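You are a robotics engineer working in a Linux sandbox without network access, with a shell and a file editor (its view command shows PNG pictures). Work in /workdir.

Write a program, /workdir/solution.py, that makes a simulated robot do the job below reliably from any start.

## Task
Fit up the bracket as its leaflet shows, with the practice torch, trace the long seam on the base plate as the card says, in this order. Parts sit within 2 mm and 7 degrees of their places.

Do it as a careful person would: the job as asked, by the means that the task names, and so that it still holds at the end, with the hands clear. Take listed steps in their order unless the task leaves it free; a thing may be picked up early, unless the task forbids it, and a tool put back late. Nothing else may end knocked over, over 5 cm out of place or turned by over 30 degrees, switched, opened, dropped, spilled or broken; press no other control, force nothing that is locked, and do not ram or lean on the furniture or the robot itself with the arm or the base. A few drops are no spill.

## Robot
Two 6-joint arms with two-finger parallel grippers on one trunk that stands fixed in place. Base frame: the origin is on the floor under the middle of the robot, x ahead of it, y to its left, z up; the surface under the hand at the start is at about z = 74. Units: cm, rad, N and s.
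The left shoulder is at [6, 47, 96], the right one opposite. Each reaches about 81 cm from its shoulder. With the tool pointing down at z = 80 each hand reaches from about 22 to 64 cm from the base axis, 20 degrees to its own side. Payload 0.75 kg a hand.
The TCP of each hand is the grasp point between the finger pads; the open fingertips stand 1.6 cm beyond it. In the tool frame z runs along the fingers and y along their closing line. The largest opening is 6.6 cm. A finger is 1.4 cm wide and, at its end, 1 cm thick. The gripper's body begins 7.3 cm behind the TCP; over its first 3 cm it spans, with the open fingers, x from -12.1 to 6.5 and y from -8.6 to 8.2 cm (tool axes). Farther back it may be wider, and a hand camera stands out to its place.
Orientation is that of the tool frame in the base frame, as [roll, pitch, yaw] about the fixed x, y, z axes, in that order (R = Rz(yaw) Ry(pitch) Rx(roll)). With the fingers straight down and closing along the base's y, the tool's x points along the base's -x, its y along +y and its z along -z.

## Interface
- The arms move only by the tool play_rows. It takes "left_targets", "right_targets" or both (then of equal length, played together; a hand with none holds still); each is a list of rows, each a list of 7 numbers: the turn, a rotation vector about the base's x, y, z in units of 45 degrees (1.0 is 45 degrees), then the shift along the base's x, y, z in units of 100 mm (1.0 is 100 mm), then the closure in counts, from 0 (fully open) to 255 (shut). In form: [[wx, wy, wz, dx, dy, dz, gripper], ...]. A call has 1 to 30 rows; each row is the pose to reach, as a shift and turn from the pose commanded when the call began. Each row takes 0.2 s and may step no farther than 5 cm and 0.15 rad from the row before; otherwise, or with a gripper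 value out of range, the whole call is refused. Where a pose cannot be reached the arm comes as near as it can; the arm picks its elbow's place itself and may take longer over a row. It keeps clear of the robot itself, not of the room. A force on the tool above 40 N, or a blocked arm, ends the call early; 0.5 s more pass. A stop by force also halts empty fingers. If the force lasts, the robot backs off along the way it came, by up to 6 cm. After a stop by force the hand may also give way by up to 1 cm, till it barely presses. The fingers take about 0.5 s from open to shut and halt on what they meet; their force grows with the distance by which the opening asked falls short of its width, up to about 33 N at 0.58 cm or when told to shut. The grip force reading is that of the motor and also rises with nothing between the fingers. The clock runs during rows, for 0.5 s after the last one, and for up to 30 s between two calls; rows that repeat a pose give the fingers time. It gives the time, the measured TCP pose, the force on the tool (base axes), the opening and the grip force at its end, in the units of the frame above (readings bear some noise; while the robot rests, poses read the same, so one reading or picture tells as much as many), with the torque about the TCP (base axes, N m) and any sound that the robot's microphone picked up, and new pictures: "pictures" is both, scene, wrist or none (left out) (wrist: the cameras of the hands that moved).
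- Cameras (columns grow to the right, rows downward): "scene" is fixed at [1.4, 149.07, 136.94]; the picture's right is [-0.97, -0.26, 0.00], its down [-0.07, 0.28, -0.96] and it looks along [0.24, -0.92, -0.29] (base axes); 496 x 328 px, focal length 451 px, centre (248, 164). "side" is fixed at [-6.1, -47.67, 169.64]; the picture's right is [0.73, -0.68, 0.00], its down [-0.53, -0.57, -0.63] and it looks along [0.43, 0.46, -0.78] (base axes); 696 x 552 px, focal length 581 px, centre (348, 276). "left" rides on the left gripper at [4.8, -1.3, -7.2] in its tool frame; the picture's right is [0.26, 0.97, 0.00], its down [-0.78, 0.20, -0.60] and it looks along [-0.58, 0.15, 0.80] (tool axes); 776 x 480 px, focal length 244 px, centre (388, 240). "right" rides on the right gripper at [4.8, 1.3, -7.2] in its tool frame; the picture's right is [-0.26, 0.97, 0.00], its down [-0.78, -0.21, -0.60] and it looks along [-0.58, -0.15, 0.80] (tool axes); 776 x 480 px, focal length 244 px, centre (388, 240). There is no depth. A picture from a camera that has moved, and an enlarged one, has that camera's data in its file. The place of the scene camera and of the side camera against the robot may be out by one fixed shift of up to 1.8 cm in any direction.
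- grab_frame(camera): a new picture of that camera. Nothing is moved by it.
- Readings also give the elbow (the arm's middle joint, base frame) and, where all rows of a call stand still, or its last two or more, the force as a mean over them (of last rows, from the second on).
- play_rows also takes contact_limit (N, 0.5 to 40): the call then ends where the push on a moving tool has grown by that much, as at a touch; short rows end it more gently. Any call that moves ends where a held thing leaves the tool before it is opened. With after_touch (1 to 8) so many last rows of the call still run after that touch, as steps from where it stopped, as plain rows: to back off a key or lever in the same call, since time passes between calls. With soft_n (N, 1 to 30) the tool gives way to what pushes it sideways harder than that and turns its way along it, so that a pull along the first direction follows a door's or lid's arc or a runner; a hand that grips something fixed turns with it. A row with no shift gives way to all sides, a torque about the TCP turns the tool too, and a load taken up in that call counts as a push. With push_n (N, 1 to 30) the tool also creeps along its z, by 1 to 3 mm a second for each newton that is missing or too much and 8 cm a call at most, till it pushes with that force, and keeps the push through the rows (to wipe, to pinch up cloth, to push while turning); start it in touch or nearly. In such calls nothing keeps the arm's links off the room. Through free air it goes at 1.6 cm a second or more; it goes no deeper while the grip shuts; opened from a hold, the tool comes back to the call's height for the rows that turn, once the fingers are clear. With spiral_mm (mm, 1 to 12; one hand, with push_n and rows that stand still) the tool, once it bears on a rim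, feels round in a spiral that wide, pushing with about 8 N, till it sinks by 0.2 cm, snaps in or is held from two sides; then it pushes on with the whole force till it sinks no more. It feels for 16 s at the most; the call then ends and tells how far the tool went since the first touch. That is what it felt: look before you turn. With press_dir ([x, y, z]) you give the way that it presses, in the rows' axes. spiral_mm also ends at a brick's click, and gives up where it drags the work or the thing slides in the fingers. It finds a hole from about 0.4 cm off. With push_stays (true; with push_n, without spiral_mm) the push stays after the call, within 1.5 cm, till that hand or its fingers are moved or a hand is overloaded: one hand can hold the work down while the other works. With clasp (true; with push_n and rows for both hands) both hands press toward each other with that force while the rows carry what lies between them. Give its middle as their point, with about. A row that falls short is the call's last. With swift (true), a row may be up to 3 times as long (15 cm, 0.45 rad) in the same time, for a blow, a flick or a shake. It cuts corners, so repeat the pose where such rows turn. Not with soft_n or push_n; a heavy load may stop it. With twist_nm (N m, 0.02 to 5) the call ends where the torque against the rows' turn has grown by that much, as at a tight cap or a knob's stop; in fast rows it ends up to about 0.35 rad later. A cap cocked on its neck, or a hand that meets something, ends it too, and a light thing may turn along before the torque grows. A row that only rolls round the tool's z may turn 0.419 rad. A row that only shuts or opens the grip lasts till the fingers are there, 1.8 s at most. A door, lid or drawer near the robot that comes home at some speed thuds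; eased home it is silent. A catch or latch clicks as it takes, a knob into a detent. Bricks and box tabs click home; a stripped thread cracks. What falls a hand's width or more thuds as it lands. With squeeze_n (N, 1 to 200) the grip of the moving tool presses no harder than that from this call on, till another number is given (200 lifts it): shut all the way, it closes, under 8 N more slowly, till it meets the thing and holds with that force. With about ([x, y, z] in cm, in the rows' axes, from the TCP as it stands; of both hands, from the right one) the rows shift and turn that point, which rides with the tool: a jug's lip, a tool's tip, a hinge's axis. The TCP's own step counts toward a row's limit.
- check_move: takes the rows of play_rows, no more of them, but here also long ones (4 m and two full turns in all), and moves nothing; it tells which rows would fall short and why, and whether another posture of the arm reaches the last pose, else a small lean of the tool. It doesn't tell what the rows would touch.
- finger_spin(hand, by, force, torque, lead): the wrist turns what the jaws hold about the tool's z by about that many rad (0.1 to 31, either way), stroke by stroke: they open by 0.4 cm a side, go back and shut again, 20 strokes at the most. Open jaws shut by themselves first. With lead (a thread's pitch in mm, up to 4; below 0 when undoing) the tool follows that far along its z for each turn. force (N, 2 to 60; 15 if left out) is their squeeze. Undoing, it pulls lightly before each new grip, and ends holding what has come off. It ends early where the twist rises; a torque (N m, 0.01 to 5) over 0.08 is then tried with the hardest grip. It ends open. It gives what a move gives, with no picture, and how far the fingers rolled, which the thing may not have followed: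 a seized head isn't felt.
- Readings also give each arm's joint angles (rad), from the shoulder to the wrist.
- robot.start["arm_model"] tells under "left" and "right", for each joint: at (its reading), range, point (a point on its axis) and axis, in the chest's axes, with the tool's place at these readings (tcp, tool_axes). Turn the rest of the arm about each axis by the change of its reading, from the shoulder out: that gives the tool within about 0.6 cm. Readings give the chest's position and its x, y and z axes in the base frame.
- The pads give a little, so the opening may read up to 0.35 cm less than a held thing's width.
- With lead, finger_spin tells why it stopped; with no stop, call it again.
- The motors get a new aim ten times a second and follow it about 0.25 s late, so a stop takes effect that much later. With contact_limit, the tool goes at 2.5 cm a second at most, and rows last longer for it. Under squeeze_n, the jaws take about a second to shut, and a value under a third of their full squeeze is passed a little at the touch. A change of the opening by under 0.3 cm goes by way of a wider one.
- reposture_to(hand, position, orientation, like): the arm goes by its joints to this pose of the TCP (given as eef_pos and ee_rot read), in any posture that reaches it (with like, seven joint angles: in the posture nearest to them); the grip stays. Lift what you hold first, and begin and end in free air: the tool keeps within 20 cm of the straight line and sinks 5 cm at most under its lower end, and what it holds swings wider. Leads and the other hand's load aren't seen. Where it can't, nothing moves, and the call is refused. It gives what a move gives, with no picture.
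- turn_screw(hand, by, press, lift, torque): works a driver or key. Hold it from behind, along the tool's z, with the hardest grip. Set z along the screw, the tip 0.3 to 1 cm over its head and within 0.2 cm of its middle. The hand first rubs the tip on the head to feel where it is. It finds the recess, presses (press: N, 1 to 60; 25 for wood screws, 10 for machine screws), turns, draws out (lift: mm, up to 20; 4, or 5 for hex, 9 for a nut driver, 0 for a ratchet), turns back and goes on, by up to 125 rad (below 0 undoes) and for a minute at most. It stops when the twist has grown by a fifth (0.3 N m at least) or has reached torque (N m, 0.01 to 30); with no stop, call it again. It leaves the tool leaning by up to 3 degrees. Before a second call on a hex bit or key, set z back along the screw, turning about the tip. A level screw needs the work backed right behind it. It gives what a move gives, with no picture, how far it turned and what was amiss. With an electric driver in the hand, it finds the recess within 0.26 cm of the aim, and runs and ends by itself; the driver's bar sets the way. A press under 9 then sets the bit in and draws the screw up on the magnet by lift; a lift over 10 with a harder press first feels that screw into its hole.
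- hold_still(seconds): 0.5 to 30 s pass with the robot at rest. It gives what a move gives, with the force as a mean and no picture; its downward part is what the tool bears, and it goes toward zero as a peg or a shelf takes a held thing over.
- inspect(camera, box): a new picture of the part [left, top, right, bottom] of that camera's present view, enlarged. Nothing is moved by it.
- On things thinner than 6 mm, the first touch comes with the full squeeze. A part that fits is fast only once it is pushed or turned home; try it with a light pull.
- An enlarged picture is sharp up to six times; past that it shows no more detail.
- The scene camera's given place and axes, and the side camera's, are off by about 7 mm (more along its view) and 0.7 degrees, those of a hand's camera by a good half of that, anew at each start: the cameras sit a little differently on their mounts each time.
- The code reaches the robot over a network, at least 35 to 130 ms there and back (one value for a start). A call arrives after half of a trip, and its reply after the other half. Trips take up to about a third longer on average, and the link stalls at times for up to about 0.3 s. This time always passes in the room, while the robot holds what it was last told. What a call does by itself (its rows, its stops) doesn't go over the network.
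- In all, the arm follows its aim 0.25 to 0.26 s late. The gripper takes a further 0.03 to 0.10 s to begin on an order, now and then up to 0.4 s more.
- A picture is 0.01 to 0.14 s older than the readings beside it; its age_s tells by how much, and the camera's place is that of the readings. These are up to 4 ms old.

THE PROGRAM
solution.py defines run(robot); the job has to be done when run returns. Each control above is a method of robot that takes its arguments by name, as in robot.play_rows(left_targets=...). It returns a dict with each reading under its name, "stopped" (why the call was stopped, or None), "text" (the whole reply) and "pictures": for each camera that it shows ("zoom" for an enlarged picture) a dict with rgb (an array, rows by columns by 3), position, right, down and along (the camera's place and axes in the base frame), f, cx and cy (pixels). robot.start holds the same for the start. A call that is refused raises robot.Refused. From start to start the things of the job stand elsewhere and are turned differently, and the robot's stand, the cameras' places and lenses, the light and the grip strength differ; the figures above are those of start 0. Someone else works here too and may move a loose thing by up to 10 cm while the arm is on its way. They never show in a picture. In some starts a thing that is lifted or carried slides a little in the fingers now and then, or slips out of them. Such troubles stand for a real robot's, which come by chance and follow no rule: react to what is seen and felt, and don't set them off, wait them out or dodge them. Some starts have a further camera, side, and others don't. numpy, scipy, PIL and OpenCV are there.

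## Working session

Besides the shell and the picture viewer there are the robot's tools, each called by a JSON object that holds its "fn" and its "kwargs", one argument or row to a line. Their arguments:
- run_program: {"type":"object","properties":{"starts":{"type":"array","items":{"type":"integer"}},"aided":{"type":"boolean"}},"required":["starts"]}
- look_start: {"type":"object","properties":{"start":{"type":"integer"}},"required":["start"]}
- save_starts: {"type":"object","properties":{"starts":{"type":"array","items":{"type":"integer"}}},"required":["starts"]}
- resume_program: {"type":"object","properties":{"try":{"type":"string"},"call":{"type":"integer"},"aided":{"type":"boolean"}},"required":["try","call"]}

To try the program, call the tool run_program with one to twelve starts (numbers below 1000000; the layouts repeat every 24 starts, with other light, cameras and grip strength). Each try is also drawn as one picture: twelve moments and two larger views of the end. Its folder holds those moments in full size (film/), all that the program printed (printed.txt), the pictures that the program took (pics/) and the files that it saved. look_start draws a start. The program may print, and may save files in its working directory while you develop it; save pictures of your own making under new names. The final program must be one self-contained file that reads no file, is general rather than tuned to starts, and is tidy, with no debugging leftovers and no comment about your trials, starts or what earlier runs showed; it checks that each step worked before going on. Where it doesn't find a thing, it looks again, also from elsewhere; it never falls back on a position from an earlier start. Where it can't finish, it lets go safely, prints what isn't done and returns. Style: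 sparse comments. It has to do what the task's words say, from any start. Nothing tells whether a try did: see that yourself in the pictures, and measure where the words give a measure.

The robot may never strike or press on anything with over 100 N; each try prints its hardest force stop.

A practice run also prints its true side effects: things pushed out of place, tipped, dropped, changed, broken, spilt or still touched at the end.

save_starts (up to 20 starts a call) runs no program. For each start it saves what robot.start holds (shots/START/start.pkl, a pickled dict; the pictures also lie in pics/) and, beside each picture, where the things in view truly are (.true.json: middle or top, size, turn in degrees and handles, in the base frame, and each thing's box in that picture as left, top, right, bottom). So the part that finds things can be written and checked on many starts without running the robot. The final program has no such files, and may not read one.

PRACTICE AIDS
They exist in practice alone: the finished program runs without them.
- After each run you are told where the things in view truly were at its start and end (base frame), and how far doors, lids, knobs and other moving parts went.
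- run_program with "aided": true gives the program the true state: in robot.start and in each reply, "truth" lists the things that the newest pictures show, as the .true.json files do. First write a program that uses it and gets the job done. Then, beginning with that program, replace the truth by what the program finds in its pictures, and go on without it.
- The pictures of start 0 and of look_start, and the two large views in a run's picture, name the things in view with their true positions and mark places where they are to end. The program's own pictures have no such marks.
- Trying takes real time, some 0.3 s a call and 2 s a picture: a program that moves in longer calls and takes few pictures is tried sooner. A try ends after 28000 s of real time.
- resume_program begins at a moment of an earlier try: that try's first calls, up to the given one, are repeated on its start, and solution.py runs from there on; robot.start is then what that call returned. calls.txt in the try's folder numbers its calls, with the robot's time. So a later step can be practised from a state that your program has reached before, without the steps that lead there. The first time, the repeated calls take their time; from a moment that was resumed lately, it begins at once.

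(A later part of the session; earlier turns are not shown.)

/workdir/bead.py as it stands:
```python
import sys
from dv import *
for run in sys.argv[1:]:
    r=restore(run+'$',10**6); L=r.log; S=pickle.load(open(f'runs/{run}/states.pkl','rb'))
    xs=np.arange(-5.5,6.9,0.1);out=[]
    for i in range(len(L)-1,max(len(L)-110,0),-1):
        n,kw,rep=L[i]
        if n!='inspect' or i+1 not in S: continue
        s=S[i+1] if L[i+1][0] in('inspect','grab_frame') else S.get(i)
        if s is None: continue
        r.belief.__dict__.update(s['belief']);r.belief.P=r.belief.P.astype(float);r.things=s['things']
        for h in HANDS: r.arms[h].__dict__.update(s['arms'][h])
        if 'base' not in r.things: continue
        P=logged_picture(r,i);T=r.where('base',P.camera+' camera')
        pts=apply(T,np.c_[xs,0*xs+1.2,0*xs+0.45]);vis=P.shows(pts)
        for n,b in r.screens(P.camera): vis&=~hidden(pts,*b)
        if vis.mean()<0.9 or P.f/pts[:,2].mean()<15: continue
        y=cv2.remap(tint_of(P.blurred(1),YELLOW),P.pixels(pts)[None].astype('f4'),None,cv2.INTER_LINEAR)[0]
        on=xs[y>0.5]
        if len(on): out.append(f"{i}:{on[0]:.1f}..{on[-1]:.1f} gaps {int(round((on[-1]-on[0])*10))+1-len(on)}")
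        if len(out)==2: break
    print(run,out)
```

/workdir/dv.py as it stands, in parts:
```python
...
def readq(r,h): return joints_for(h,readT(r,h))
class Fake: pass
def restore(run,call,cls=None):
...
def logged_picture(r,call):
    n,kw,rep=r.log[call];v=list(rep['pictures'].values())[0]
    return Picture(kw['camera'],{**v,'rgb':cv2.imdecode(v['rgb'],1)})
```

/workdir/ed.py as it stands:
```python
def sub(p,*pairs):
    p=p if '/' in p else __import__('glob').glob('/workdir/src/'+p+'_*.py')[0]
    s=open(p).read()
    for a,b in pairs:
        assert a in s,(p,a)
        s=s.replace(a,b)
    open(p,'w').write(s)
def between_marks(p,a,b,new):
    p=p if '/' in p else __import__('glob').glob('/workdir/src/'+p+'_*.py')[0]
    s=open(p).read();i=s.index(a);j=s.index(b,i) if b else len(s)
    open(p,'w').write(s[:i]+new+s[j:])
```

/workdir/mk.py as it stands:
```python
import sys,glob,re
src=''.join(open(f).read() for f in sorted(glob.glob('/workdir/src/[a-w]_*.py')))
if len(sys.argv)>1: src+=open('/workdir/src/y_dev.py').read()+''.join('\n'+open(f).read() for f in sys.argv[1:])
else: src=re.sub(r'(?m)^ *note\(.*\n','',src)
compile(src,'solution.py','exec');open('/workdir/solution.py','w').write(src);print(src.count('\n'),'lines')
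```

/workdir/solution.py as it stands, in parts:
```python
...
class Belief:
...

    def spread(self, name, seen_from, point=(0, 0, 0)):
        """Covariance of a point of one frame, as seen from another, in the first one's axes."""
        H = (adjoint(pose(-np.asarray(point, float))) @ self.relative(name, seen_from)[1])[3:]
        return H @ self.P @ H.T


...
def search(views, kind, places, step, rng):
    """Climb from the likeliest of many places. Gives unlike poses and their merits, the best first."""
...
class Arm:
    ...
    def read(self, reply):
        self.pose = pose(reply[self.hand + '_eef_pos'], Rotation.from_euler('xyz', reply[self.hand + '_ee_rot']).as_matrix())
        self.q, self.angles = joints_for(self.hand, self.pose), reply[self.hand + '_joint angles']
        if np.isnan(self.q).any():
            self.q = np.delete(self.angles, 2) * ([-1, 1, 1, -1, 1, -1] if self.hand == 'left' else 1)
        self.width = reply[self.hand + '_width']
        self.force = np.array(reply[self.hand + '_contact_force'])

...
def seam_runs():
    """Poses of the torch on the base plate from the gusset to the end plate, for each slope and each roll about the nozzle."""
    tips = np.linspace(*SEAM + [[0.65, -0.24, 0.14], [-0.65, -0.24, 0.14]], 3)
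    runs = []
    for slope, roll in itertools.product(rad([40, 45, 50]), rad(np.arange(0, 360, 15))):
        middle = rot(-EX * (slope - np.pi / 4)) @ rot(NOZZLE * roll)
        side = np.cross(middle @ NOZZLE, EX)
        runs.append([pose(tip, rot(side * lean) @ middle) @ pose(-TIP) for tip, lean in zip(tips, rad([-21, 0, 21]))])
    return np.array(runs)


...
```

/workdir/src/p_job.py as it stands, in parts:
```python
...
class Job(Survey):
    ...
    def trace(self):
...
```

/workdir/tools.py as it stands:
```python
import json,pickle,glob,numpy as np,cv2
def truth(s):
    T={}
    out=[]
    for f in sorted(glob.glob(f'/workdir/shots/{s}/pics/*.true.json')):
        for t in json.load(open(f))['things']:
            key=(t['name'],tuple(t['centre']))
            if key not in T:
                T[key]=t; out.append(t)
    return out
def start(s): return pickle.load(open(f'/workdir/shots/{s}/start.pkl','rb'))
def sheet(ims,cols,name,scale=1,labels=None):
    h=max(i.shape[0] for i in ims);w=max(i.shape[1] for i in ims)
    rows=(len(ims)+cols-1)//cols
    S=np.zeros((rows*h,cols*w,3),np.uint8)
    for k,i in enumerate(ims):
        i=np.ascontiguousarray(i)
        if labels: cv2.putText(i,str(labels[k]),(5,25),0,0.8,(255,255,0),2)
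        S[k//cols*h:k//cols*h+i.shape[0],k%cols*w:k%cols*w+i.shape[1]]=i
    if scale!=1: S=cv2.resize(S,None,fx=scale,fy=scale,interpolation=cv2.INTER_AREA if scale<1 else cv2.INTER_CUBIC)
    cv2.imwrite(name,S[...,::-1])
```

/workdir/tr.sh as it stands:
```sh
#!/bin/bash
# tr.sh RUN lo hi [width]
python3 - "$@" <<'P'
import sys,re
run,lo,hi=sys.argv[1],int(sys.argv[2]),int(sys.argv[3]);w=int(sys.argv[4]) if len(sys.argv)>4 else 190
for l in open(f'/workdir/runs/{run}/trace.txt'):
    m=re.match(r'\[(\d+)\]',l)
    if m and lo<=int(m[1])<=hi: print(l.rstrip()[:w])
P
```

```bash
cd /workdir; python3 sm.py 041; python3 bead.py $(ls runs | grep ^041); cp -r src /tmp/src_041; grep -h misses runs/04[01]*/trace.txt
```

```text
start127 misspin1 |48 base passR |103 pin 0 snap |146 pin 0 layR snap |217 web passR |274 gusset passR |329 end |366 seam tip0.36 bead1.0/1.0 cpu400
start128 |50 base passR |133 pin 0 snap |175 pin 0 snap |219 web passR |284 gusset passR |351 end |396 seam tip0.37 bead1.0/1.0 cpu199
start129 misstorch |60 base passR |117 pin 0 snap |162 pin 1 snap |207 web passR |268 gusset passR |331 end passR |400 seam passL tip0.43 passR bead1.0/0.95 !540 Troublebead has gaps |548 seam tip0.35 bead1.0/1.0 cpu343
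start130 |50 base passR |103 pin 0 snap |143 pin 1 snap |188 web passR |248 gusset passR |314 end |353 seam tip0.39 bead1.0/1.0 cpu219
start131 missrest,torch,pin1 missrest,torch |74 base passR |131 pin 0 snap |173 pin 1 snap |212 web passR |272 gusset passR |336 end |376 seam tip0.35 bead1.0/1.0 cpu317
start132 |50 base passR |133 pin 0 snap |177 pin 1 snap |223 web passR |283 gusset passR slid |344 end |385 seam tip0.38 bead1.0/1.0 cpu186
start133 misstorch |62 base |100 pin 0 snap |146 pin 1 snap |190 web passR |246 gusset passR |309 end |351 seam tip0.4 bead1.0/1.0 cpu243
start134 missbase |65 base passR |131 pin 0 snap |176 pin 1 passR snap |245 web passR |311 gusset |350 end passR |413 seam tip0.35 bead1.0/1.0 cpu224
[805] misses [0.29 0.29 0.22 0.38 0.23]
[497] misses [0.28 0.3  0.3  0.35 0.43]
[405] misses [0.23 0.27 0.33 0.22 0.31]
[426] misses [0.35 0.27 0.29 0.3  0.43]
[486] misses [0.26 0.33 0.26 0.39 0.29]
[408] misses [0.22 0.29 0.24 0.29 0.29]
[409] misses [0.3  0.28 0.36 0.26 0.27]
[454] misses [0.32 0.37 0.36 0.36 0.35]
[481] misses [0.26 0.43 0.13 0.21 0.39]
[604] misses [0.3  0.31 0.35 0.23 0.29]
[409] misses [0.32 0.27 0.26 0.3  0.39]
[432] misses [0.23 0.35 0.26 0.3  0.32]
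[440] misses [0.38 0.29 0.18 0.26 0.32]
[406] misses [0.29 0.24 0.32 0.4  0.3 ]
[475] misses [0.3  0.35 0.34 0.3  0.29]Traceback (most recent call last):
  File "/workdir/bead.py", line 4, in <module>
    r=restore(run+'$',10**6); L=r.log; S=pickle.load(open(f'runs/{run}/states.pkl','rb'))
  File "/workdir/dv.py", line 18, in restore
    r=(cls or globals().get('Job') or Hands)(f);s=S[max(k for k in S if k<=call)]
  File "/workdir/src/p_job.py", line 30, in __init__
    self.traced, self.mishaps = False, (Trouble, robot.Refused)
                                                 ^^^^^^^^^^^^^
AttributeError: 'Fake' object has no attribute 'Refused'
```

```bash
cd /workdir; sed -i 's/^class Fake: pass/class Fake: Refused=RuntimeError/' dv.py; python3 bead.py $(ls runs | grep ^041); ./tr.sh 041_start129 450 545 150 | grep "tip\|bead\|misses\|watch\|settle"; python3 - <<'P'
from dv import *
r=restore('041_start129',540)
cs=[c for c in range(525,541) if r.log[c][0]=='inspect']
print([(c,r.log[c][1]['camera']) for c in cs])
ims=[cv2.resize(logged_picture(r,c).rgb,(620,384)) for c in cs[-4:]]
cv2.imwrite('/tmp/a.png',np.vstack([np.hstack(ims[:2]),np.hstack(ims[2:])])[...,::-1])
P
```

```text
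041_start127 ['441:-4.2..5.5 gaps 0']
041_start128 ['488:-4.2..5.5 gaps 0']
041_start129 ['636:-4.2..5.5 gaps 0', '540:-4.1..5.5 gaps 7']
041_start130 ['442:-4.1..5.5 gaps 0']
041_start131 ['466:-4.2..5.5 gaps 0']
041_start132 ['475:-4.2..5.5 gaps 0']
041_start133 ['442:-4.2..5.5 gaps 0']
041_start134 ['512:-4.2..5.5 gaps 0', '459:-4.1..-2.0 gaps 0']
[450] tip [-4.85  0.59  0.82]
[456] settle left left 0.156
[458] settle left left 0.058
[461] tip [-4.85  1.13  0.44]
[466] tip [-1.8   0.94  0.44]
[471] tip [1.43 1.31 0.43]
[476] tip [5.01 1.18 0.42]
[480] tip [6.25 0.99 0.43]
[481] misses [0.26 0.43 0.13 0.21 0.39]
[494] settle right left 0.070
[496] settle right left 0.097
[510] watch left dist 31
[513] settle right left 0.085
[537] watch left dist 22
[539] watch right dist 20
[540] bead 1.0 0.9523809523809523
[540] TROUBLE Trouble('the bead has gaps')
[(531, 'left'), (532, 'right'), (533, 'side'), (534, 'left'), (535, 'right'), (536, 'side'), (538, 'left'), (540, 'right')]
```

View /tmp/a.png

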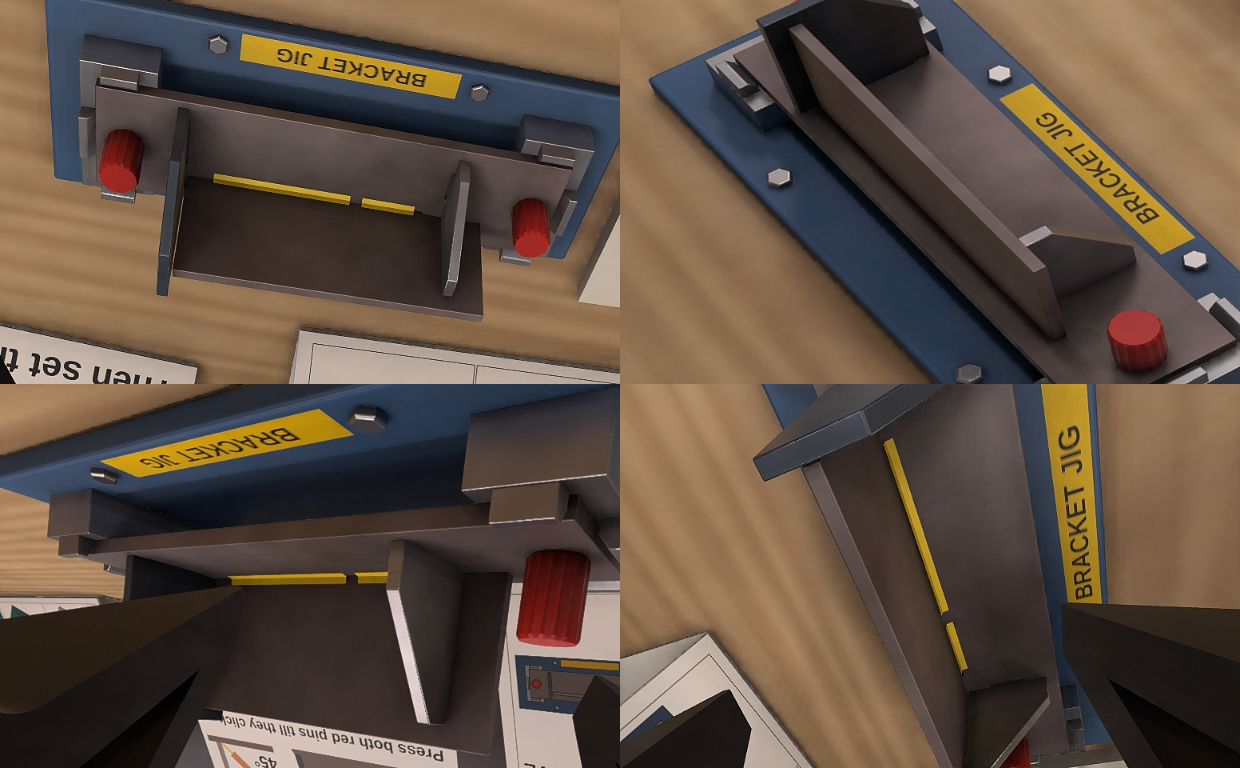

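```bash
cd /workdir; python3 - <<'P'
import glob,re,numpy as np
np.set_printoptions(precision=2,suppress=True)
A=[]
for d in sorted(glob.glob('runs/039*')+glob.glob('runs/04*')):
    t=[]
    for l in open(d+'/trace.txt'):
        if '] tip ' in l: t.append([float(x) for x in l.split('[')[2].strip(']\n').split()])
        if '] misses' in l: A.append(t[-5:])
A=np.array(A);print(A.shape);print('x',A[...,0].mean(0),A[...,0].std(0));print('y',1.35-A[...,1].mean(0),A[...,1].std(0),1.35-A[...,1].min(0),1.35-A[...,1].max(0));print('z',A[...,2].mean(0)-0.3,A[...,2].std(0),A[...,2].min(0)-.3,A[...,2].max(0)-.3)
P
grep -n "TIP\b" src/b_models.py; grep -n "def torch" -A22 src/b_models.py
```

```text
(23, 5, 3)
x [-4.91 -1.86  1.57  5.    6.25] [0.04 0.09 0.13 0.09 0.07]
y [0.23 0.22 0.22 0.26 0.26] [0.06 0.09 0.07 0.06 0.07] [0.33 0.41 0.32 0.44 0.4 ] [0.11 0.07 0.04 0.15 0.1 ]
z [0.17 0.19 0.15 0.16 0.17] [0.04 0.07 0.05 0.05 0.04] [0.08 0.06 0.02 0.09 0.09] [0.26 0.36 0.23 0.29 0.25]
10:TIP = np.array([0, 17.35, -6.95])
69:    back = [TIP - NOZZLE * d for d in (7.19, 3.1, 1.38, 0.15)]
72:    s.paint(TEAL, grid((0,), (-5, -2, 2, 5), (0,))).paint(COPPER, [TIP - NOZZLE * d for d in (2.5, 4.3, 6.2)])
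73:    return s.solid(np.vstack([rod(back[2], back[3], 0.195, count=12), ring(TIP, NOZZLE, 0.08, 12)]), 0.02, YELLOW, True)
63:def torch_shape():
64-    s = Shape()
65-    ball = unit(np.array([v for v in itertools.product((-1, 0, 1), repeat=3) if any(v)]))
66-    s.solid((grid((-0.67, 0.67), (-5.5, 5.37), (-0.94, 0.94))[:, None] + 0.82 * ball).reshape(-1, 3), 0.04, TEAL, smooth=True)
67-    s.solid(rod([0, -6.2, 0], [0, -8.5, 0], 1.41, 1.1), 0.06, smooth=True)
68-    s.solid(rod([0, 6, 0], [0, 7.1, 0], 1.0), None)
69-    back = [TIP - NOZZLE * d for d in (7.19, 3.1, 1.38, 0.15)]
70-    s.tube([[0, 7.1, 0], [0, 8.9, 0], [0, 10, -0.12], [0, 11, -0.62], back[0]], 0.68, 0.05)
71-    s.solid(np.vstack([rod(back[0], back[1], 0.95), ring(back[2], NOZZLE, 0.685)]), 0.03, COPPER)
72-    s.paint(TEAL, grid((0,), (-5, -2, 2, 5), (0,))).paint(COPPER, [TIP - NOZZLE * d for d in (2.5, 4.3, 6.2)])
73-    return s.solid(np.vstack([rod(back[2], back[3], 0.195, count=12), ring(TIP, NOZZLE, 0.08, 12)]), 0.02, YELLOW, True)
74-
75-
76-def rest_shape():
77-    s = Shape(0.15).solid(grid((-4, 4), (-7, 7), (0, 0.4)), 0.06)
78-    for k in (-1, 1):
79-        s.solid(grid((-2.2, 2.2), (4.8 * k, 5.6 * k), (0.4, 6.6)), 0.06)
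80-        for side in (-1, 1):
81-            prong = [(1.7, 6.6), (2.2, 6.6), (1.7, 7.8), (2.4, 9.8), (2.9, 9.7)]
82-            s.solid(np.array([[x * side, y * k, z] for x, z in prong for y in (4.8, 5.6)]), 0.1)
83-    return s.paint(BLACK, oblong(-3, 3, -5.5, 5.5, 0.4)).paint(-BLACK, ring([0, 0, 0], EZ, 10, 6) * [0.8, 1, 1])
84-
85-
```

```bash
cd /workdir; cat > /tmp/e1.py <<'P'
import sys;sys.path.insert(0,'/workdir')
from ed import *
sub('p',("[[0.65, -0.24, 0.14], [-0.65, -0.24, 0.14]]","[[0.65, -0.21, 0.14], [-0.65, -0.21, 0.14]]"))
between_marks('d',"\n    def spread(self",None,"")
P
python3 /tmp/e1.py; python3 mk.py; cat > /tmp/unused.py <<'P'
import ast,re,collections
s=open('/workdir/solution.py').read();t=ast.parse(s)
loads=collections.Counter()
for n in ast.walk(t):
    if isinstance(n,ast.Name) and isinstance(n.ctx,ast.Load): loads[n.id]+=1
    if isinstance(n,ast.Attribute) and isinstance(n.ctx,ast.Load): loads[n.attr]+=1
for n in ast.walk(t):
    if isinstance(n,(ast.FunctionDef,ast.ClassDef)) and not loads[n.name] and not n.name.startswith('__'): print('def',n.name)
    if isinstance(n,(ast.Import,ast.ImportFrom)):
        for a in n.names:
            if not loads[(a.asname or a.name).split('.')[0]]: print('import',a.name)
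    if isinstance(n,ast.Name) and isinstance(n.ctx,ast.Store) and not loads[n.id] and n.id!='_': print('name',n.id,n.lineno)
    if isinstance(n,ast.Attribute) and isinstance(n.ctx,ast.Store) and not loads[n.attr]: print('attr',n.attr)
    if isinstance(n,ast.FunctionDef):
        used={m.id for m in ast.walk(n) if isinstance(m,ast.Name) and isinstance(m.ctx,ast.Load)}
        for m in ast.walk(n):
            if isinstance(m,ast.Name) and isinstance(m.ctx,ast.Store) and m.id not in used and m.id!='_': print('local',n.name,m.id)
        for a in n.args.args:
            if a.arg not in used and a.arg!='self': print('arg',n.name,a.arg)
print('long',[(i+1,len(l)) for i,l in enumerate(s.split('\n')) if len(l)>130])
print([l for l in s.split('\n') if re.search(r'note|print\(|open\(',l)])
P
python3 /tmp/unused.py; grep -n "#" solution.py | grep -v "# ----"; head -24 solution.py
```

```text
2519 lines
arg clear_at hand
local trace attempt
long [(191, 131), (789, 134), (949, 133), (1003, 136), (1396, 136), (1469, 143), (1486, 144), (1510, 131), (1596, 137), (1615, 131), (1673, 132), (1724, 137), (1753, 139), (1775, 131), (1946, 140), (2178, 133), (2351, 138), (2354, 131), (2431, 136)]
['        """Count a thing as missing, and note where it was last."""', "        print('Stopped:', trouble)", "        print('Not done:', ', '.join(job.undone()))"]
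369:# Spreads of the joints' offsets, of their give under load, and of twists of the arm's stand and of the hand.
1327:# Where the pads can bear: closing axis, middle along it, width, outline in the other two axes, offsets, depths, cost.
1784:        # A hand sees a plate that it pinches only edge on, so there the other cameras have the first word.
2118:# Where each hand's camera goes, and the point that it looks at.
"""Fits up the bracket in its jig, then traces the long seam with the practice torch."""
import contextlib
import copy
import functools
import itertools
from collections import namedtuple

import cv2
import numpy as np
from scipy.linalg import block_diag
from scipy.sparse.csgraph import dijkstra
from scipy.spatial import ConvexHull, KDTree
from scipy.spatial.transform import Rotation

HANDS = ('left', 'right')
TABLE = 74.0
BENCH = np.array([[-27, -44], [16, 45]])
EX, EY, EZ = np.eye(3)
norm = np.linalg.norm
rad = np.radians


class Trouble(Exception):
    """A step did not work."""
```

```bash
cd /workdir; cat src/k_plan.py src/j_grasps.py; sed -n 233,290p src/g_rig.py
```

```text
# ---------------------------------------------------------------- planning

HANDOVER, LAY_DOWN, LIFT, LEAST_ROOM = 2.0, 5.0, 3.0, 0.1
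Step = namedtuple('Step', 'action hand grasp run')


def with_lift(places, drag=np.zeros(3)):
    return np.stack([places, shifted(places, drag + LIFT * EZ)], -3)


def let_fall(name, place):
    """A thin plate that is laid flat is let go just above the table."""
    return 0.7 * (name in PLATES and place[2, 2] < 0.5)


def strain(hand, q, kind, lifts=True):
    """The cost of postures near the joints' limits, or near what the shoulder can lift."""
    cost, ok = np.full(len(q), np.inf), leeway(q) > 0.04
    excess = (shoulder_load(hand, q[ok], WEIGHT[kind]) - MOST_LIFT + 0.6).clip(0)
    cost[ok] = 2 * ramp(leeway(q[ok]), 0.45, 0.04) ** 2 + (2.5 * excess ** 2 if lifts else 0.6 * excess)
    return cost


def squeeze(room):
    return np.where(room > LEAST_ROOM, 1.5 * ramp(room, 0.65, LEAST_ROOM) ** 2, np.inf)


class Planner(Eyes):
    def fits(self, hand, name, grasps, runs, opens=True, lifts=False):
        """The cost of each grasp on each run of places (runs, stations, 4, 4); infinite where it does not fit."""
        run, grasp = np.indices((len(runs), len(grasps.pose))).reshape(2, -1)
        stations = [(0, BACK_OFF)] * opens + [(k, 0) for k in range(runs.shape[1])]
        postures, cost = np.zeros((len(run), 0, 6)), np.zeros(len(run))
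        for k, back in stations:
            tools = runs[run, k] @ backed(grasps.pose[grasp], back)
            q = np.full((len(run), 6), np.nan)
            high = apply(tools, PALM[hand].corners[:16])[..., 2].min(1) > TABLE + 0.5
            q[high] = self.joints(hand, tools[high], 1)
            postures = np.concatenate([postures, q[:, None]], 1)
            cost = np.maximum(cost, strain(hand, q, kind_of(name), lifts and k > 0 or not opens))
            keep = np.isfinite(cost) & (abs(q - postures[:, -2:][:, 0]).max(1) < 1.2)
            run, grasp, postures, cost = run[keep], grasp[keep], postures[keep], cost[keep]
        obstacles, room = self.scenery([name]), np.ones(len(run))
        for (k, back), q in zip(stations, np.swapaxes(postures, 0, 1)):
            openings = (grasps.opening if opens and k == 0 else grasps.width)[grasp]
            for opening in np.unique(openings):
                some = (openings == opening) & (room > LEAST_ROOM)
                room[some] = np.minimum(room[some], self.room(hand, q[some], hand_skin(hand, opening), obstacles, 1))
        costs = np.full((len(runs), len(grasps.pose)), np.inf)
        costs[run, grasp] = cost + squeeze(room)
        return costs

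    def fits_at(self, hand, name, grasps, places, drag=np.zeros(3)):
        """The same for picking up or laying down at each place; also gives the runs of the best of its like poses."""
        runs = with_lift(places[:, None] @ like_poses(kind_of(name)), drag)
        costs = self.fits(hand, name, grasps, runs.reshape(-1, 2, 4, 4), lifts=True).reshape(runs.shape[:2] + (-1,))
        return costs.min(1), runs[np.arange(len(places))[:, None], costs.argmin(1)]

    def meeting_places(self, name, grasps):
        """Poses in the air for a handover, and each hand's cost for each grasp there."""
        rng = np.random.default_rng(0)
        turns = Rotation.random(500, rng).as_matrix()
        nearest = max(30, self.where('jig')[0, 3] + BENCH[0, 0] + 9)
        places = pose(rng.uniform([nearest, -10, 86], [nearest + 9, 10, 93], (500, 3)), turns) @ pose(-np.array(CENTRE_OF_MASS[kind_of(name)]))
        costs = np.full((2, len(places), len(grasps.pose)), np.inf, 'f4')
        for h, hand in enumerate(HANDS):
            along = turns @ grasps.pose[:, :3, 2].T
            place, grasp = np.nonzero((along[:, 2] < 0.1) & (along[:, 1] * np.sign(SHOULDER[hand][1]) < 0.2))
            tools = places[place] @ grasps.pose[grasp]
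            low = apply(tools, PALM[hand].corners)[..., 2].min(1) < TABLE + 10
            costs[h, place, grasp] = strain(hand, joints_for(hand, backed(tools, BACK_OFF / 2)), kind_of(name)) + 3 * low
        return places, costs

    def free_places(self, name, count=3):
        """Ways to lay a thing on clear parts of the table, away from the jig."""
        kind, obstacles = kind_of(name), self.scenery([name])
        spots = grid(np.arange(29.5, 56, 2.5), np.arange(-45, 30, 2.5), [TABLE])
        turns = spun(EZ, rad(np.arange(0, 360, 30)))
        places = []
        for rest in RESTS[kind][:3]:
            options = pose(spots + let_fall(name, rest) * EZ)[:, None] @ (turns if kind != 'pin' or abs(rest[2, 2]) < 0.9 else turns[:1]) @ rest
            points = apply(options, SKINS[kind][::len(SKINS[kind]) // 40 + 1])
            room = np.minimum(distances(points, obstacles, 7, 0).min(-1), self.inland(points))
            room = np.minimum(room, distances(points, [(WORK_SPACE, self.where('jig'))], 7, 0).min(-1))
            merit = np.where(room > 1, room, -99) - 0.12 * norm(spots[:, :2] - [38, -8], axis=1)[:, None]
            for _ in range(count):
                best = merit.argmax(0)
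                places += [options[spot, k] for k, spot in enumerate(best) if merit[spot, k] > -50]
                merit[norm(spots[:, None] - spots[best], axis=-1) < 15] = -99
        return np.array(places).reshape(-1, 4, 4)

    def liftings(self, name):
        """Ways to take a thing up: the pose that the shutting fingers give it, how much wider they open, and a drag.
        The web tips in its slots, a lying pin swivels, and a heavy plate may be drawn nearer."""
        parent, T, still = self.belief.parent[name], self.where(name), np.zeros(3)
        if parent in HANDS:
            return []
        if name == 'web' and parent == 'board':
            now = np.arcsin(T[2, 1])
            return [(T @ spun(EX, lean - now), abs(lean - now) * 11, still) for lean in [now, *rad([-12, 12, -22, 22])]]
        if kind_of(name) == 'pin':
            T, cap = pose(T[:3, 3], tool_axes(T[:3, 2], np.cross(EZ, T[:3, 2]) + 1e-6)), pose(apply(T, 1.1 * EZ))
            swivels = rad([0, -13, 13, -26, 26] if abs(T[2, 2]) < 0.5 else [0])
            return [(cap @ spun(EZ, swivel) @ inv(cap) @ T, abs(swivel) * 1.5, still) for swivel in swivels]
        drags = np.vstack([ring([0, 0, 0], EZ, length, 12) for length in (4, 8)]) if name in ('base', 'web') and not parent else []
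        points, obstacles = apply(T, SKINS[kind_of(name)]), self.scenery([name])
        return [(T, 0, drag) for drag in [still] + [drag for drag in drags if (points + drag)[:, 0].mean() > 28
                                                    and distances(points + drag, obstacles, 1, 0).min() > 0.5]]

    def hold_on(self, name):
        """The grasp by which a thing is held now."""
        hand = self.belief.parent[name]
        width = np.array([self.arms[hand].width])
        return Grasp(self.where(hand, name)[None], width, np.minimum(width + 1.6, MOST_OPEN), np.zeros(1))

    def can_go(self, name, runs):
        return np.isfinite(self.fits(self.belief.parent[name], name, self.hold_on(name), runs)).any()

    def pickings(self, name, grasps):
        """Each hand's cost for taking a thing up by each grasp, and the steps that do it."""
        cost, steps = np.full((2, len(grasps.pose)), np.inf), {}
        ways = [(*way, spare) for way in self.liftings(name) for spare in (1.6, 0.8) if spare > 1 or not way[2].any()]
        for (h, hand), (place, wider, drag, spare) in itertools.product(enumerate(HANDS), ways):
            wide = grasps._replace(opening=np.minimum(grasps.opening, grasps.width + spare) + wider)
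            costs, lifts = self.fits_at(hand, name, wide, place[None], drag)
            extra = 5 * norm(place[:3, 2] - self.where(name)[:3, 2]) + norm(drag) ** 0.5 / 2 + 1.7 * (1.6 - spare)
            offer = np.where(wide.opening <= MOST_OPEN, costs[0] + grasps.cost + extra, np.inf)
            for j in np.flatnonzero(offer < cost[h]):
                cost[h, j], steps[h, j] = offer[j], Step('pick', hand, Grasp(*(values[j] for values in wide)), lifts[0, j])
        return cost, steps

    def plan(self, name, runs, opens=True):
        """The first step on the cheapest way to hold a thing so that it can go along one of the runs, and the cost."""
        kind, holder = kind_of(name), self.belief.parent[name]
        grasps = grasps_of(kind)
        if holder in HANDS:
            grasps = Grasp(*map(np.concatenate, zip(grasps, self.hold_on(name))))
        ends = np.array([self.fits(hand, name, grasps, runs, opens) for hand in HANDS])
        finish, (cost, first) = ends.min(1), self.pickings(name, grasps)

        def step(action, h, j, place):
            return Step(action, HANDS[h], Grasp(*(values[j] for values in grasps)), place)

        if holder in HANDS:
            cost[HANDS.index(holder), -1] = 0
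            grasps.cost[-1] = np.inf
        least = (finish + grasps.cost).min()
        guess = grasps.cost + np.minimum(finish, HANDOVER + least)
        waiting = {HANDOVER: np.ones(cost.shape, bool), LAY_DOWN: np.ones(cost.shape, bool)}
        meeting = resting = None
        for _ in range(500):
            total = (cost + finish).min()
            bounds = {price: np.where(open_, cost + price + least, np.inf) for price, open_ in waiting.items()}
            price = min(bounds, key=lambda key: bounds[key].min())
            h, i = np.unravel_index(bounds[price].argmin(), cost.shape)
            if not bounds[price][h, i] < total - 1.0:
                break
            waiting[price][h, i] = False
            if price == HANDOVER:
                places, costs = meeting = meeting or self.meeting_places(name, grasps)
                both = costs[h, :, i, None] + costs[1 - h]
                offer, best = np.full(cost.shape, np.inf), np.tile(both.argmin(0), (2, 1))
                offer[1 - h] = cost[h, i] + price + both.min(0)
                for j in np.array_split(np.flatnonzero(offer[1 - h] + guess[1 - h] < total), 4):
                    offer[1 - h, j] += crowding(HANDS[h], grasps, i, j)
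                places = places[best][:, :, None]
            else:
                if resting is None:
                    spots = self.free_places(name, 2)
                    resting = [self.fits_at(hand, name, grasps, spots) for hand in HANDS]
                both = resting[h][0][:, i, None] + np.array([costs for costs, _ in resting])
                offer, places = cost[h, i] + price + both.min(1), resting[h][1][both.argmin(1), i]
            for k, j in zip(*np.nonzero((offer + guess < total) & (offer + grasps.cost < cost))):
                cost[k, j] = offer[k, j] + grasps.cost[j]
                first[k, j] = first.get((h, i)) or step('pass' if price == HANDOVER else 'lay', k, j, places[k, j])
        h, j = np.unravel_index((cost + finish).argmin(), cost.shape)
        return first.get((h, j)) or step('finish', h, j, runs[ends[h, :, j].argmin()]), (cost + finish).min()

    def shoves(self, name):
        """Ways to push a thing by one of its sides: the fingertips' poses against it, and strokes for them."""
        kind, T = kind_of(name), self.where(name)
        corners, middle = apply(T, SHAPES[kind].corners), apply(T, CENTRE_OF_MASS[kind])
        hull, tips = ConvexHull(corners[:, :2]), fingertips((0, 180), 1.2 * (kind != 'pin'))
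        for ends, side in zip(hull.simplices, hull.equations):
            if norm(np.subtract(*corners[ends, :2])) > 1.4:
                foot = np.r_[middle[:2] - side[:2] * (side @ np.r_[middle[:2], 1]), corners[:, 2].min() + 0.2]
                foot, backs = pose(foot, rot(EZ * np.arctan2(-side[1], -side[0]))), np.arange(0, 4, 0.2)
                skin = apply(foot @ shifted(tips.pose, -backs[:, None, None] * EX), hand_skin('left', tips.width[0]))
                clear = distances(skin, [(SHAPES[kind], T)], 1, 0).min(-1) > 0.5
                tools = shifted(tips.pose, -backs[clear.argmax(0), None] * EX)
                strokes = self.rng.uniform([0, 0, -0.05, 1, -0.3, 0], [0, 0, 0.05, 1, 0.3, 0], (40, 6)) * np.linspace(2, 12, 40)[:, None]
                yield foot, tips._replace(pose=tools, cost=np.where(clear.any(0), tips.cost, np.inf)), strokes

    def plan_shove(self, name):
        """A hand, its poses and opening for pushing a thing to where it is easier to grasp, and where that is."""
        T, grasps, obstacles, best = self.where(name), grasps_of(kind_of(name)), self.scenery([name]), (np.inf,)
        propped = name in ('base', *PLATES) and abs(T[2, :3]).max() < 0.99
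        for foot, tips, strokes in self.shoves(name):
            runs = foot @ nudge(strokes[:, None] * np.linspace(0, 1, 25)[:, None])
            points = apply(runs[:, ::3] @ inv(foot) @ T, SKINS[kind_of(name)]) + 0.3 * EZ
            room, inland = distances(points, obstacles, 3, 0).min(-1), self.inland(points)
            far = norm(points.mean(2)[:, :, None] - list(SHOULDER.values()), axis=-1).min(-1)
            merit = room - 0.5 * (far - 60).clip(0) + 0.5 * inland.clip(max=0)
            merit = merit[:, -1] - merit[:, 0] + 0.1 * propped * strokes[:, 3]
            good = np.flatnonzero((room.min(1) > min(room[0, 0], 0.2) - 0.1) & (inland[:, -1] > min(inland[0, 0], 0) - 3))
            good = good[np.argsort(-merit[good])[:16]]
            if not len(good):
                continue
            places = runs[good, -1] @ inv(foot) @ T
            picking = np.min([(self.fits_at(hand, name, grasps, places)[0] + grasps.cost).min(1, initial=16) for hand in HANDS], 0)
            picking[(picking == 16) & (merit[good] < 0.5)] = np.inf
            for hand in HANDS:
                costs = self.fits(hand, name, tips, runs[good, ::12]) + tips.cost + (picking - merit[good])[:, None]
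                k, j = np.unravel_index(costs.argmin(), costs.shape)
                if costs[k, j] < best[0]:
                    best = costs[k, j], hand, runs[good[k]] @ tips.pose[j], tips.width[j], shifted(places[k], -0.5 * foot[:3, 0])
                    note('shove', name, hand, strokes[good[k]], picking[k], costs[k, j])
        return best[1:]


def crowding(hand, grasps, i, others):
    """The cost of the other hand taking these grasps while this hand has grasp i."""
    bulk, room = hand_bulk(hand, grasps.pose[i], grasps.opening[i]), np.ones(len(others))
    for stride, back in ((7, 0), (1, 0), (2, 1.5)):
        for opening in np.unique(grasps.opening[others]):
            some = (grasps.opening[others] == opening) & (room > LEAST_ROOM)
            skin = hand_skin(other(hand), opening)[::stride]
            gaps = distances(apply(backed(grasps.pose[others[some]], back), skin), bulk, 1.5, -99)
            room[some] = np.minimum(room[some], (gaps - 0.7 * ramp(-skin[:, 2], 0, 7)).min(1))
    return squeeze(room - 0.1)


# ---------------------------------------------------------------- ways to hold and to lay down each thing

PAD_END, PAD_HALF_WIDTH, BACK_OFF = 1.6, 0.7, 4.0
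Grasp = namedtuple('Grasp', 'pose width opening cost')
CENTRE_OF_MASS = {'base': (0, 0, 0), 'web': (0, 0, 2.9), 'gusset': (0.3, 0, 1.9), 'end': (0.2, 0, 2.9),
                  'pin': (0, 0, 1.0), 'torch': (0, 2, 0)}
DEEP, SHALLOW = (2.0, 2.9), (0.8, 1.1, 1.45, 2.0)


def box_outline(a0, a1, b0, b1):
    return [(a0, b0), (a1, b0), (a1, b1), (a0, b1)]


def lying(kind, R):
    """The thing so turned, on the plane z = 0, with its centre of mass over the origin."""
    T = pose(R=R)
    return shifted(T, -np.r_[apply(T, CENTRE_OF_MASS[kind])[:2], apply(T, SHAPES[kind].corners)[:, 2].min()])


FLAT_OR_UPRIGHT = [rot(EX * np.pi / 2), rot(-EX * np.pi / 2), np.eye(3)]
RESTS = {kind: np.array([lying(kind, R) for R in turns]) for kind, turns in {
    'base': [np.eye(3), rot(EX * np.pi)], **dict.fromkeys(PLATES, FLAT_OR_UPRIGHT),
    'pin': [np.eye(3), rot(EY * np.pi / 2), rot(EX * np.pi)],
    'torch': [rot(EX * rad(13.3)), rot(EY * np.pi / 2), rot(-EY * np.pi / 2), rot(EY * np.pi)]}.items()}
# Where the pads can bear: closing axis, middle along it, width, outline in the other two axes, offsets, depths, cost.
PATCHES = {
    'base': [(1, 0, 5.8, box_outline(-11, 11, -0.3, 0.3), (-1.5, -0.9, 0, 0.9, 1.5), SHALLOW, 0),
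             (2, 0, 0.6, box_outline(-11, 11, -2.9, 2.9), (0,), (3.2,), 1)],
    'web': [(1, 0, 0.5, WEB, (-3, -1.5, 0, 1.5, 3), DEEP, 0),
            (2, 3, 6, box_outline(-1.8, 1.8, -0.25, 0.25), (-0.6, 0, 0.6), SHALLOW[:2], 1)],
    'gusset': [(1, 0, 0.5, GUSSET, (-1.5, -0.75, 0, 0.75, 1.5), (1.5, 2.2), 0),
               (0, 0, 3.7, box_outline(-0.25, 0.25, 0, 1.4), (-1.2, -0.8, -0.4, 0, 0.4, 0.8, 1.2), SHALLOW[:2], 1),
               (2, 2.575, 5.15, box_outline(0.83, 1.85, -0.25, 0.25), (-1.4, -1, -0.5, 0.5, 1, 1.4), SHALLOW[:1], 1)],
    'end': [(1, 0, 0.5, END_PLATE, (-1.8, -0.9, 0, 0.9, 1.8), DEEP, 0),
            (0, 0, 5.2, box_outline(-0.25, 0.25, 0, 3.4), (-1, -0.5, 0, 0.5, 1), SHALLOW[:2], 1)],
    'pin': [(1, 0, 1.8, box_outline(-0.15, 0.15, 0, 2.3), (-0.35, 0, 0.35), (0.8, 1.1, 1.5, 1.9), 0),
            (1, 0, 0.8, box_outline(-0.15, 0.15, -2, 0), (-2.5, 0, 2.5), (0.9, 1.5), 1),
            (2, 0.2, 4.4, box_outline(-0.28, 0.28, -0.28, 0.28), (0,), (1.3,), 1)],
    'torch': [(0, 0, 3, box_outline(-5.4, 5.4, -1, 1), (-2.5, 0, 2.5), (1.3, 1.9, 2.7), 0),
              (2, 0, 3.5, box_outline(-0.8, 0.8, -5.4, 5.4), (-2.5, 0, 2.5), (1.05, 1.9, 2.7), 0)],
}


def patch_grasps(kind, axis, middle, width, outline, offsets, depths, extra):
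    """The grasps on a patch: at the given depths, and as deep as the fingers get where the thing lies on the table."""
    plane, closing = np.delete(np.eye(3), axis, 0), np.eye(3)[axis]
    centre = plane @ CENTRE_OF_MASS[kind]
    low, high, heft = np.min(outline, 0), np.max(outline, 0), 0.12 + WEIGHT[kind] / 7
    points = grid(*(np.arange(a + 0.05, b, 0.1) for a, b in zip(low, high)))
    sides = ConvexHull(outline).equations
    points = points[(points @ sides[:, :2].T + sides[:, 2]).max(1) < 0] - centre
    rests = RESTS[kind][abs(RESTS[kind][:, 2, axis]) < 0.01]
    for angle, offset, flip in itertools.product(rad(np.arange(0, 360, 15)), offsets, (-1, 1)):
        along, across = np.array([np.cos(angle), np.sin(angle)]), np.array([-np.sin(angle), np.cos(angle)])
        strip = points[abs(points @ across - offset) < PAD_HALF_WIDTH]
        if not len(strip):
            continue
        first = (strip @ along).min()
        start = pose((centre + offset * across + (first - PAD_END) * along) @ plane + middle * closing,
                     tool_axes(along @ plane, closing * flip))
        flush = [(apply(T, FINGER_BULK[1].corners)[:, 2].min() - 0.18) / -T[2, 2] for T in rests @ start if T[2, 2] < -0.4]
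        for depth, gain in [(depth, 0) for depth in depths] + [(depth, 0.2) for depth in flush if depth < depths[0]]:
            tip = first + depth + gain
            borne = strip[strip @ along < tip]
            if len(borne) > 12:
                sure = ((borne @ along < tip - 0.2) & (abs(borne @ across - offset) < PAD_HALF_WIDTH - 0.15)).mean()
                lever, moment = norm(borne - borne.mean(0), axis=1).mean(), norm(borne.mean(0)) * heft
                cost = extra + (0.3 + 0.35 * moment) / lever + 1.5 * (1 - sure) + (0.5 + heft) * ramp(depth, 2.2, 0.3)
                cost += 1.2 * max(moment / lever - 4, 0)
                if cost < 5.2 + 7 * gain:
                    yield start @ pose(depth * EZ), width, min(width + 1.6, MOST_OPEN), cost + 6 * gain


@functools.cache
def grasps_of(kind):
    found = [grasp for patch in PATCHES[kind] for grasp in patch_grasps(kind, *patch)]
    thing = [(SHAPES[kind], np.eye(4))]
    found = [grasp for grasp in found if all(
        distances(apply(grasp[0], hand_skin(hand, grasp[1] + 0.5)), thing, 1, -99).min() > 0.2 for hand in HANDS)]
    return Grasp(*map(np.array, zip(*found)))


def backed(T, distance=BACK_OFF):
    return T @ pose(-distance * EZ)


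def like_poses(kind):
    """The turns that leave a thing looking the same."""
    return spun(EZ, rad(np.arange(0, 360, 20 if kind == 'pin' else 360)))


def fingertips(yaws, opening):
    """Ways to stand the fingers' ends on the origin."""
    turns = [rot(EZ * yaw) @ rot(EY * tilt) @ rot(EX * np.pi) for yaw, tilt in rad(grid(yaws, (-62, -50, -35, -20, 0, 20, 35, 50, 62)))]
    tools = np.array([pose(R=R) @ pose([PAD_HALF_WIDTH * np.sign(R[2, 0].round(2)), 0, -PAD_END]) for R in turns])
    return Grasp(tools, *np.full((2, len(tools)), opening), 2 + 2 * tools[:, 2, 2])


HALF_TURNS = np.concatenate([spun(EZ, [0, np.pi]), spun(EZ, [0, np.pi]) @ spun(EX, np.pi)])
LOOKALIKES = {'base': HALF_TURNS, 'web': pose(3 * EZ) @ HALF_TURNS[::2] @ pose(-3 * EZ)}
WORK_SPACE = Shape().solid(grid((-14, 14), (-7, 6), (0, 12)), None)
    def route(self, hand, goal, berth=3.0):
        """A path of joint readings that keeps clear of everything, slows near things and keeps a load over the bench, or None."""
        start, skin, obstacles = self.arms[hand].q, self.skin(hand), self.obstacles(hand)
        ends = self.true_pose(hand, np.array([start, goal]))
        end_room = self.room(hand, np.array([start, goal]), skin, obstacles, berth)

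        def clear(path):
            tools = self.true_pose(hand, path)[:, None, :3, 3]
            need = np.minimum(berth, (end_room - 0.25 + 0.08 * berth * norm(tools - ends[:, :3, 3], axis=-1)).min(1))
            over_bench = not self.held(hand) or self.inland(tools) > min(self.inland(ends[:, :3, 3]) - 1.5, 10) - 5 * (3 - berth)
            return (self.room(hand, path, skin, obstacles, berth) >= need - 1e-3) & over_bench

        ups = [shifted(T, way * d) for T in ends for way in (EZ, -T[:3, 2], unit(SHOULDER[hand] + 25 * EZ - T[:3, 3]))
               for d in (4, 9, 16)]
        blends = start + (goal - start) * self.rng.uniform(0, 1, (90, 6))
        blends += self.rng.normal(size=blends.shape) * [0.3, 0.3, 0.3, 0.3, 0.3, 0.3] - [0, 0.2, 0, 0, 0, 0]
        if shoulder_load(hand, start, self.weight(hand)) > MOST_LIFT:
            folds = self.rng.uniform([-0.1, 0, -0.8, -0.8, -0.4, -0.3], [0.1, 0, 0.1, 0.8, 1.8, 0.3], (150, 6))
            folds = start + folds * self.rng.uniform(0.1, 1, (150, 1)) ** 0.5
            blends = np.vstack([blends, folds, folds[:40] - [0, 0.3, -0.2, 0, 0, 0]])
        nodes = np.vstack([self.joints(hand, np.array(ups)), blends])
        nodes = nodes[leeway(nodes) > 0]
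        nodes = np.vstack([start, goal, nodes[clear(nodes)]])
        lengths = norm((nodes[:, None] - nodes) * [2.5, 2.5, 2, 1, 1, 0.5], axis=-1) + 0.15
        loads = [shoulder_load(hand, nodes[:, None] * (1 - s) + nodes * s, self.weight(hand)) for s in (0, 0.5, 1)]
        lengths += 12 * (np.max(loads, 0) - MOST_LIFT).clip(0) * ramp(nodes[:, None, 1] - nodes[:, 1], 0, 0.03)
        checked = set()
        for _ in range(400):
            before = dijkstra(lengths.T, indices=1, return_predecessors=True)[1]
            if before[0] < 0:
                break
            order = [0]
            while order[-1] != 1:
                order.append(before[order[-1]])
            for a, b in zip(order, order[1:]):
                if (a, b) not in checked and not clear(self.steps(hand, nodes[a], nodes[b])).all():
                    lengths[a, b] = lengths[b, a] = 0
                    break
                checked.add((a, b))
            else:
                path = np.vstack([start] + [self.steps(hand, nodes[a], nodes[b]) for a, b in zip(order, order[1:])])
                room = self.room(hand, path, skin, obstacles, 5)
                rows = np.r_[0, np.cumsum(5 / np.minimum(room[1:], room[:-1]).clip(1.5, 5))]
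                at = np.linspace(0, rows[-1], int(rows[-1]) + 2)[1:]
                return np.stack([np.interp(at, rows, angles) for angles in path.T], 1)
        return self.route(hand, goal, 1.4) if berth > 1.4 else None

    def travel(self, hand, goal):
        path = self.route(hand, goal)
        if path is None:
            raise Trouble(f'no free way for the {hand} arm')
        stopped = self.play(hand, path)['stopped']
        if stopped:
            raise Trouble(f'the {hand} arm was stopped: {stopped}')
```

```bash
cd /workdir; awk 'length>130 {print FILENAME": "$0}' src/[a-w]_*.py
```

```text
src/a_geom.py:             points.append(np.array([[i, j, count - i - j] for i in range(count + 1) for j in range(count + 1 - i)]) @ face / count)
src/e_vision.py:             image = smoothed(((self.tint(tint) if tint > 0 else 1 - self.tint(-tint)) - 0.4) * self.free, self.blur(places, step) / 2)
src/g_rig.py:                 self.belief.measure(self.error_map(hand, 0, tool_error(hand, q, np.eye(ERROR_SPREADS.size)).T)[3:], np.zeros(3), 0.8)
src/g_rig.py:         self.last_seen[name] = self.hints[name] = apply(self.where(name), shape_of(name).corners.mean(0)) * [1, 1, 0] + (TABLE + 2) * EZ
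src/j_grasps.py:     turns = [rot(EZ * yaw) @ rot(EY * tilt) @ rot(EX * np.pi) for yaw, tilt in rad(grid(yaws, (-62, -50, -35, -20, 0, 20, 35, 50, 62)))]
src/k_plan.py:         places = pose(rng.uniform([nearest, -10, 86], [nearest + 9, 10, 93], (500, 3)), turns) @ pose(-np.array(CENTRE_OF_MASS[kind_of(name)]))
src/k_plan.py:             options = pose(spots + let_fall(name, rest) * EZ)[:, None] @ (turns if kind != 'pin' or abs(rest[2, 2]) < 0.9 else turns[:1]) @ rest
src/k_plan.py:         drags = np.vstack([ring([0, 0, 0], EZ, length, 12) for length in (4, 8)]) if name in ('base', 'web') and not parent else []
src/k_plan.py:                 strokes = self.rng.uniform([0, 0, -0.05, 1, -0.3, 0], [0, 0, 0.05, 1, 0.3, 0], (40, 6)) * np.linspace(2, 12, 40)[:, None]
src/k_plan.py:             picking = np.min([(self.fits_at(hand, name, grasps, places)[0] + grasps.cost).min(1, initial=16) for hand in HANDS], 0)
src/m_skills.py:         along = unit(unit(middle - SHOULDER[hand]) - uniform(0, 1.2, (count, 1)) ** 2 * EZ + self.rng.normal(size=(count, 3)) * 0.6)
src/m_skills.py:             if name not in (*FIXTURES, *self.queried) and self.belief.parent[name] in (None, 'board') and self.shown.get(name, 1) < 0.22:
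src/m_skills.py:         if name in ('base', *PLATES) and np.ptp((shape_of(name).corners @ self.where(name)[:3, :3].T)[:, :2] @ up[:2]) < 0.35 < abs(up[2]):
src/m_skills.py:         slides = pose(self.rng.uniform(-6, 1, (count, 1)) * EZ) @ spun(EY, self.rng.uniform(-np.pi, np.pi, count)) @ pose(-pinched)
src/m_skills.py:             return self.pickings(name, grasps)[1] and any(np.isfinite(self.fits(hand, name, grasps, runs(), opens)).any() for hand in HANDS)
src/n_survey.py:         return gaps.min() > -0.45 and props.max(0, initial=-9).min() > -0.9 and distances(points, self.scenery(SIGNS), 1).min() < 0.6
src/p_job.py:                 points = apply(self.where('base', picture.camera + ' camera'), BEAD + np.array([0, -0.1, 0.1])[:, None, None] * [0, 1, 1])
src/p_job.py:                 paint = cv2.remap(tint_of(picture.blurred(1), YELLOW), picture.pixels(points).astype('f4'), None, cv2.INTER_LINEAR)
src/p_job.py:         costs = np.array([[min(self.plan(name, self.where('base') @ seat_runs(name, seat))[1], 99) for seat in holes] for name in pins])
```

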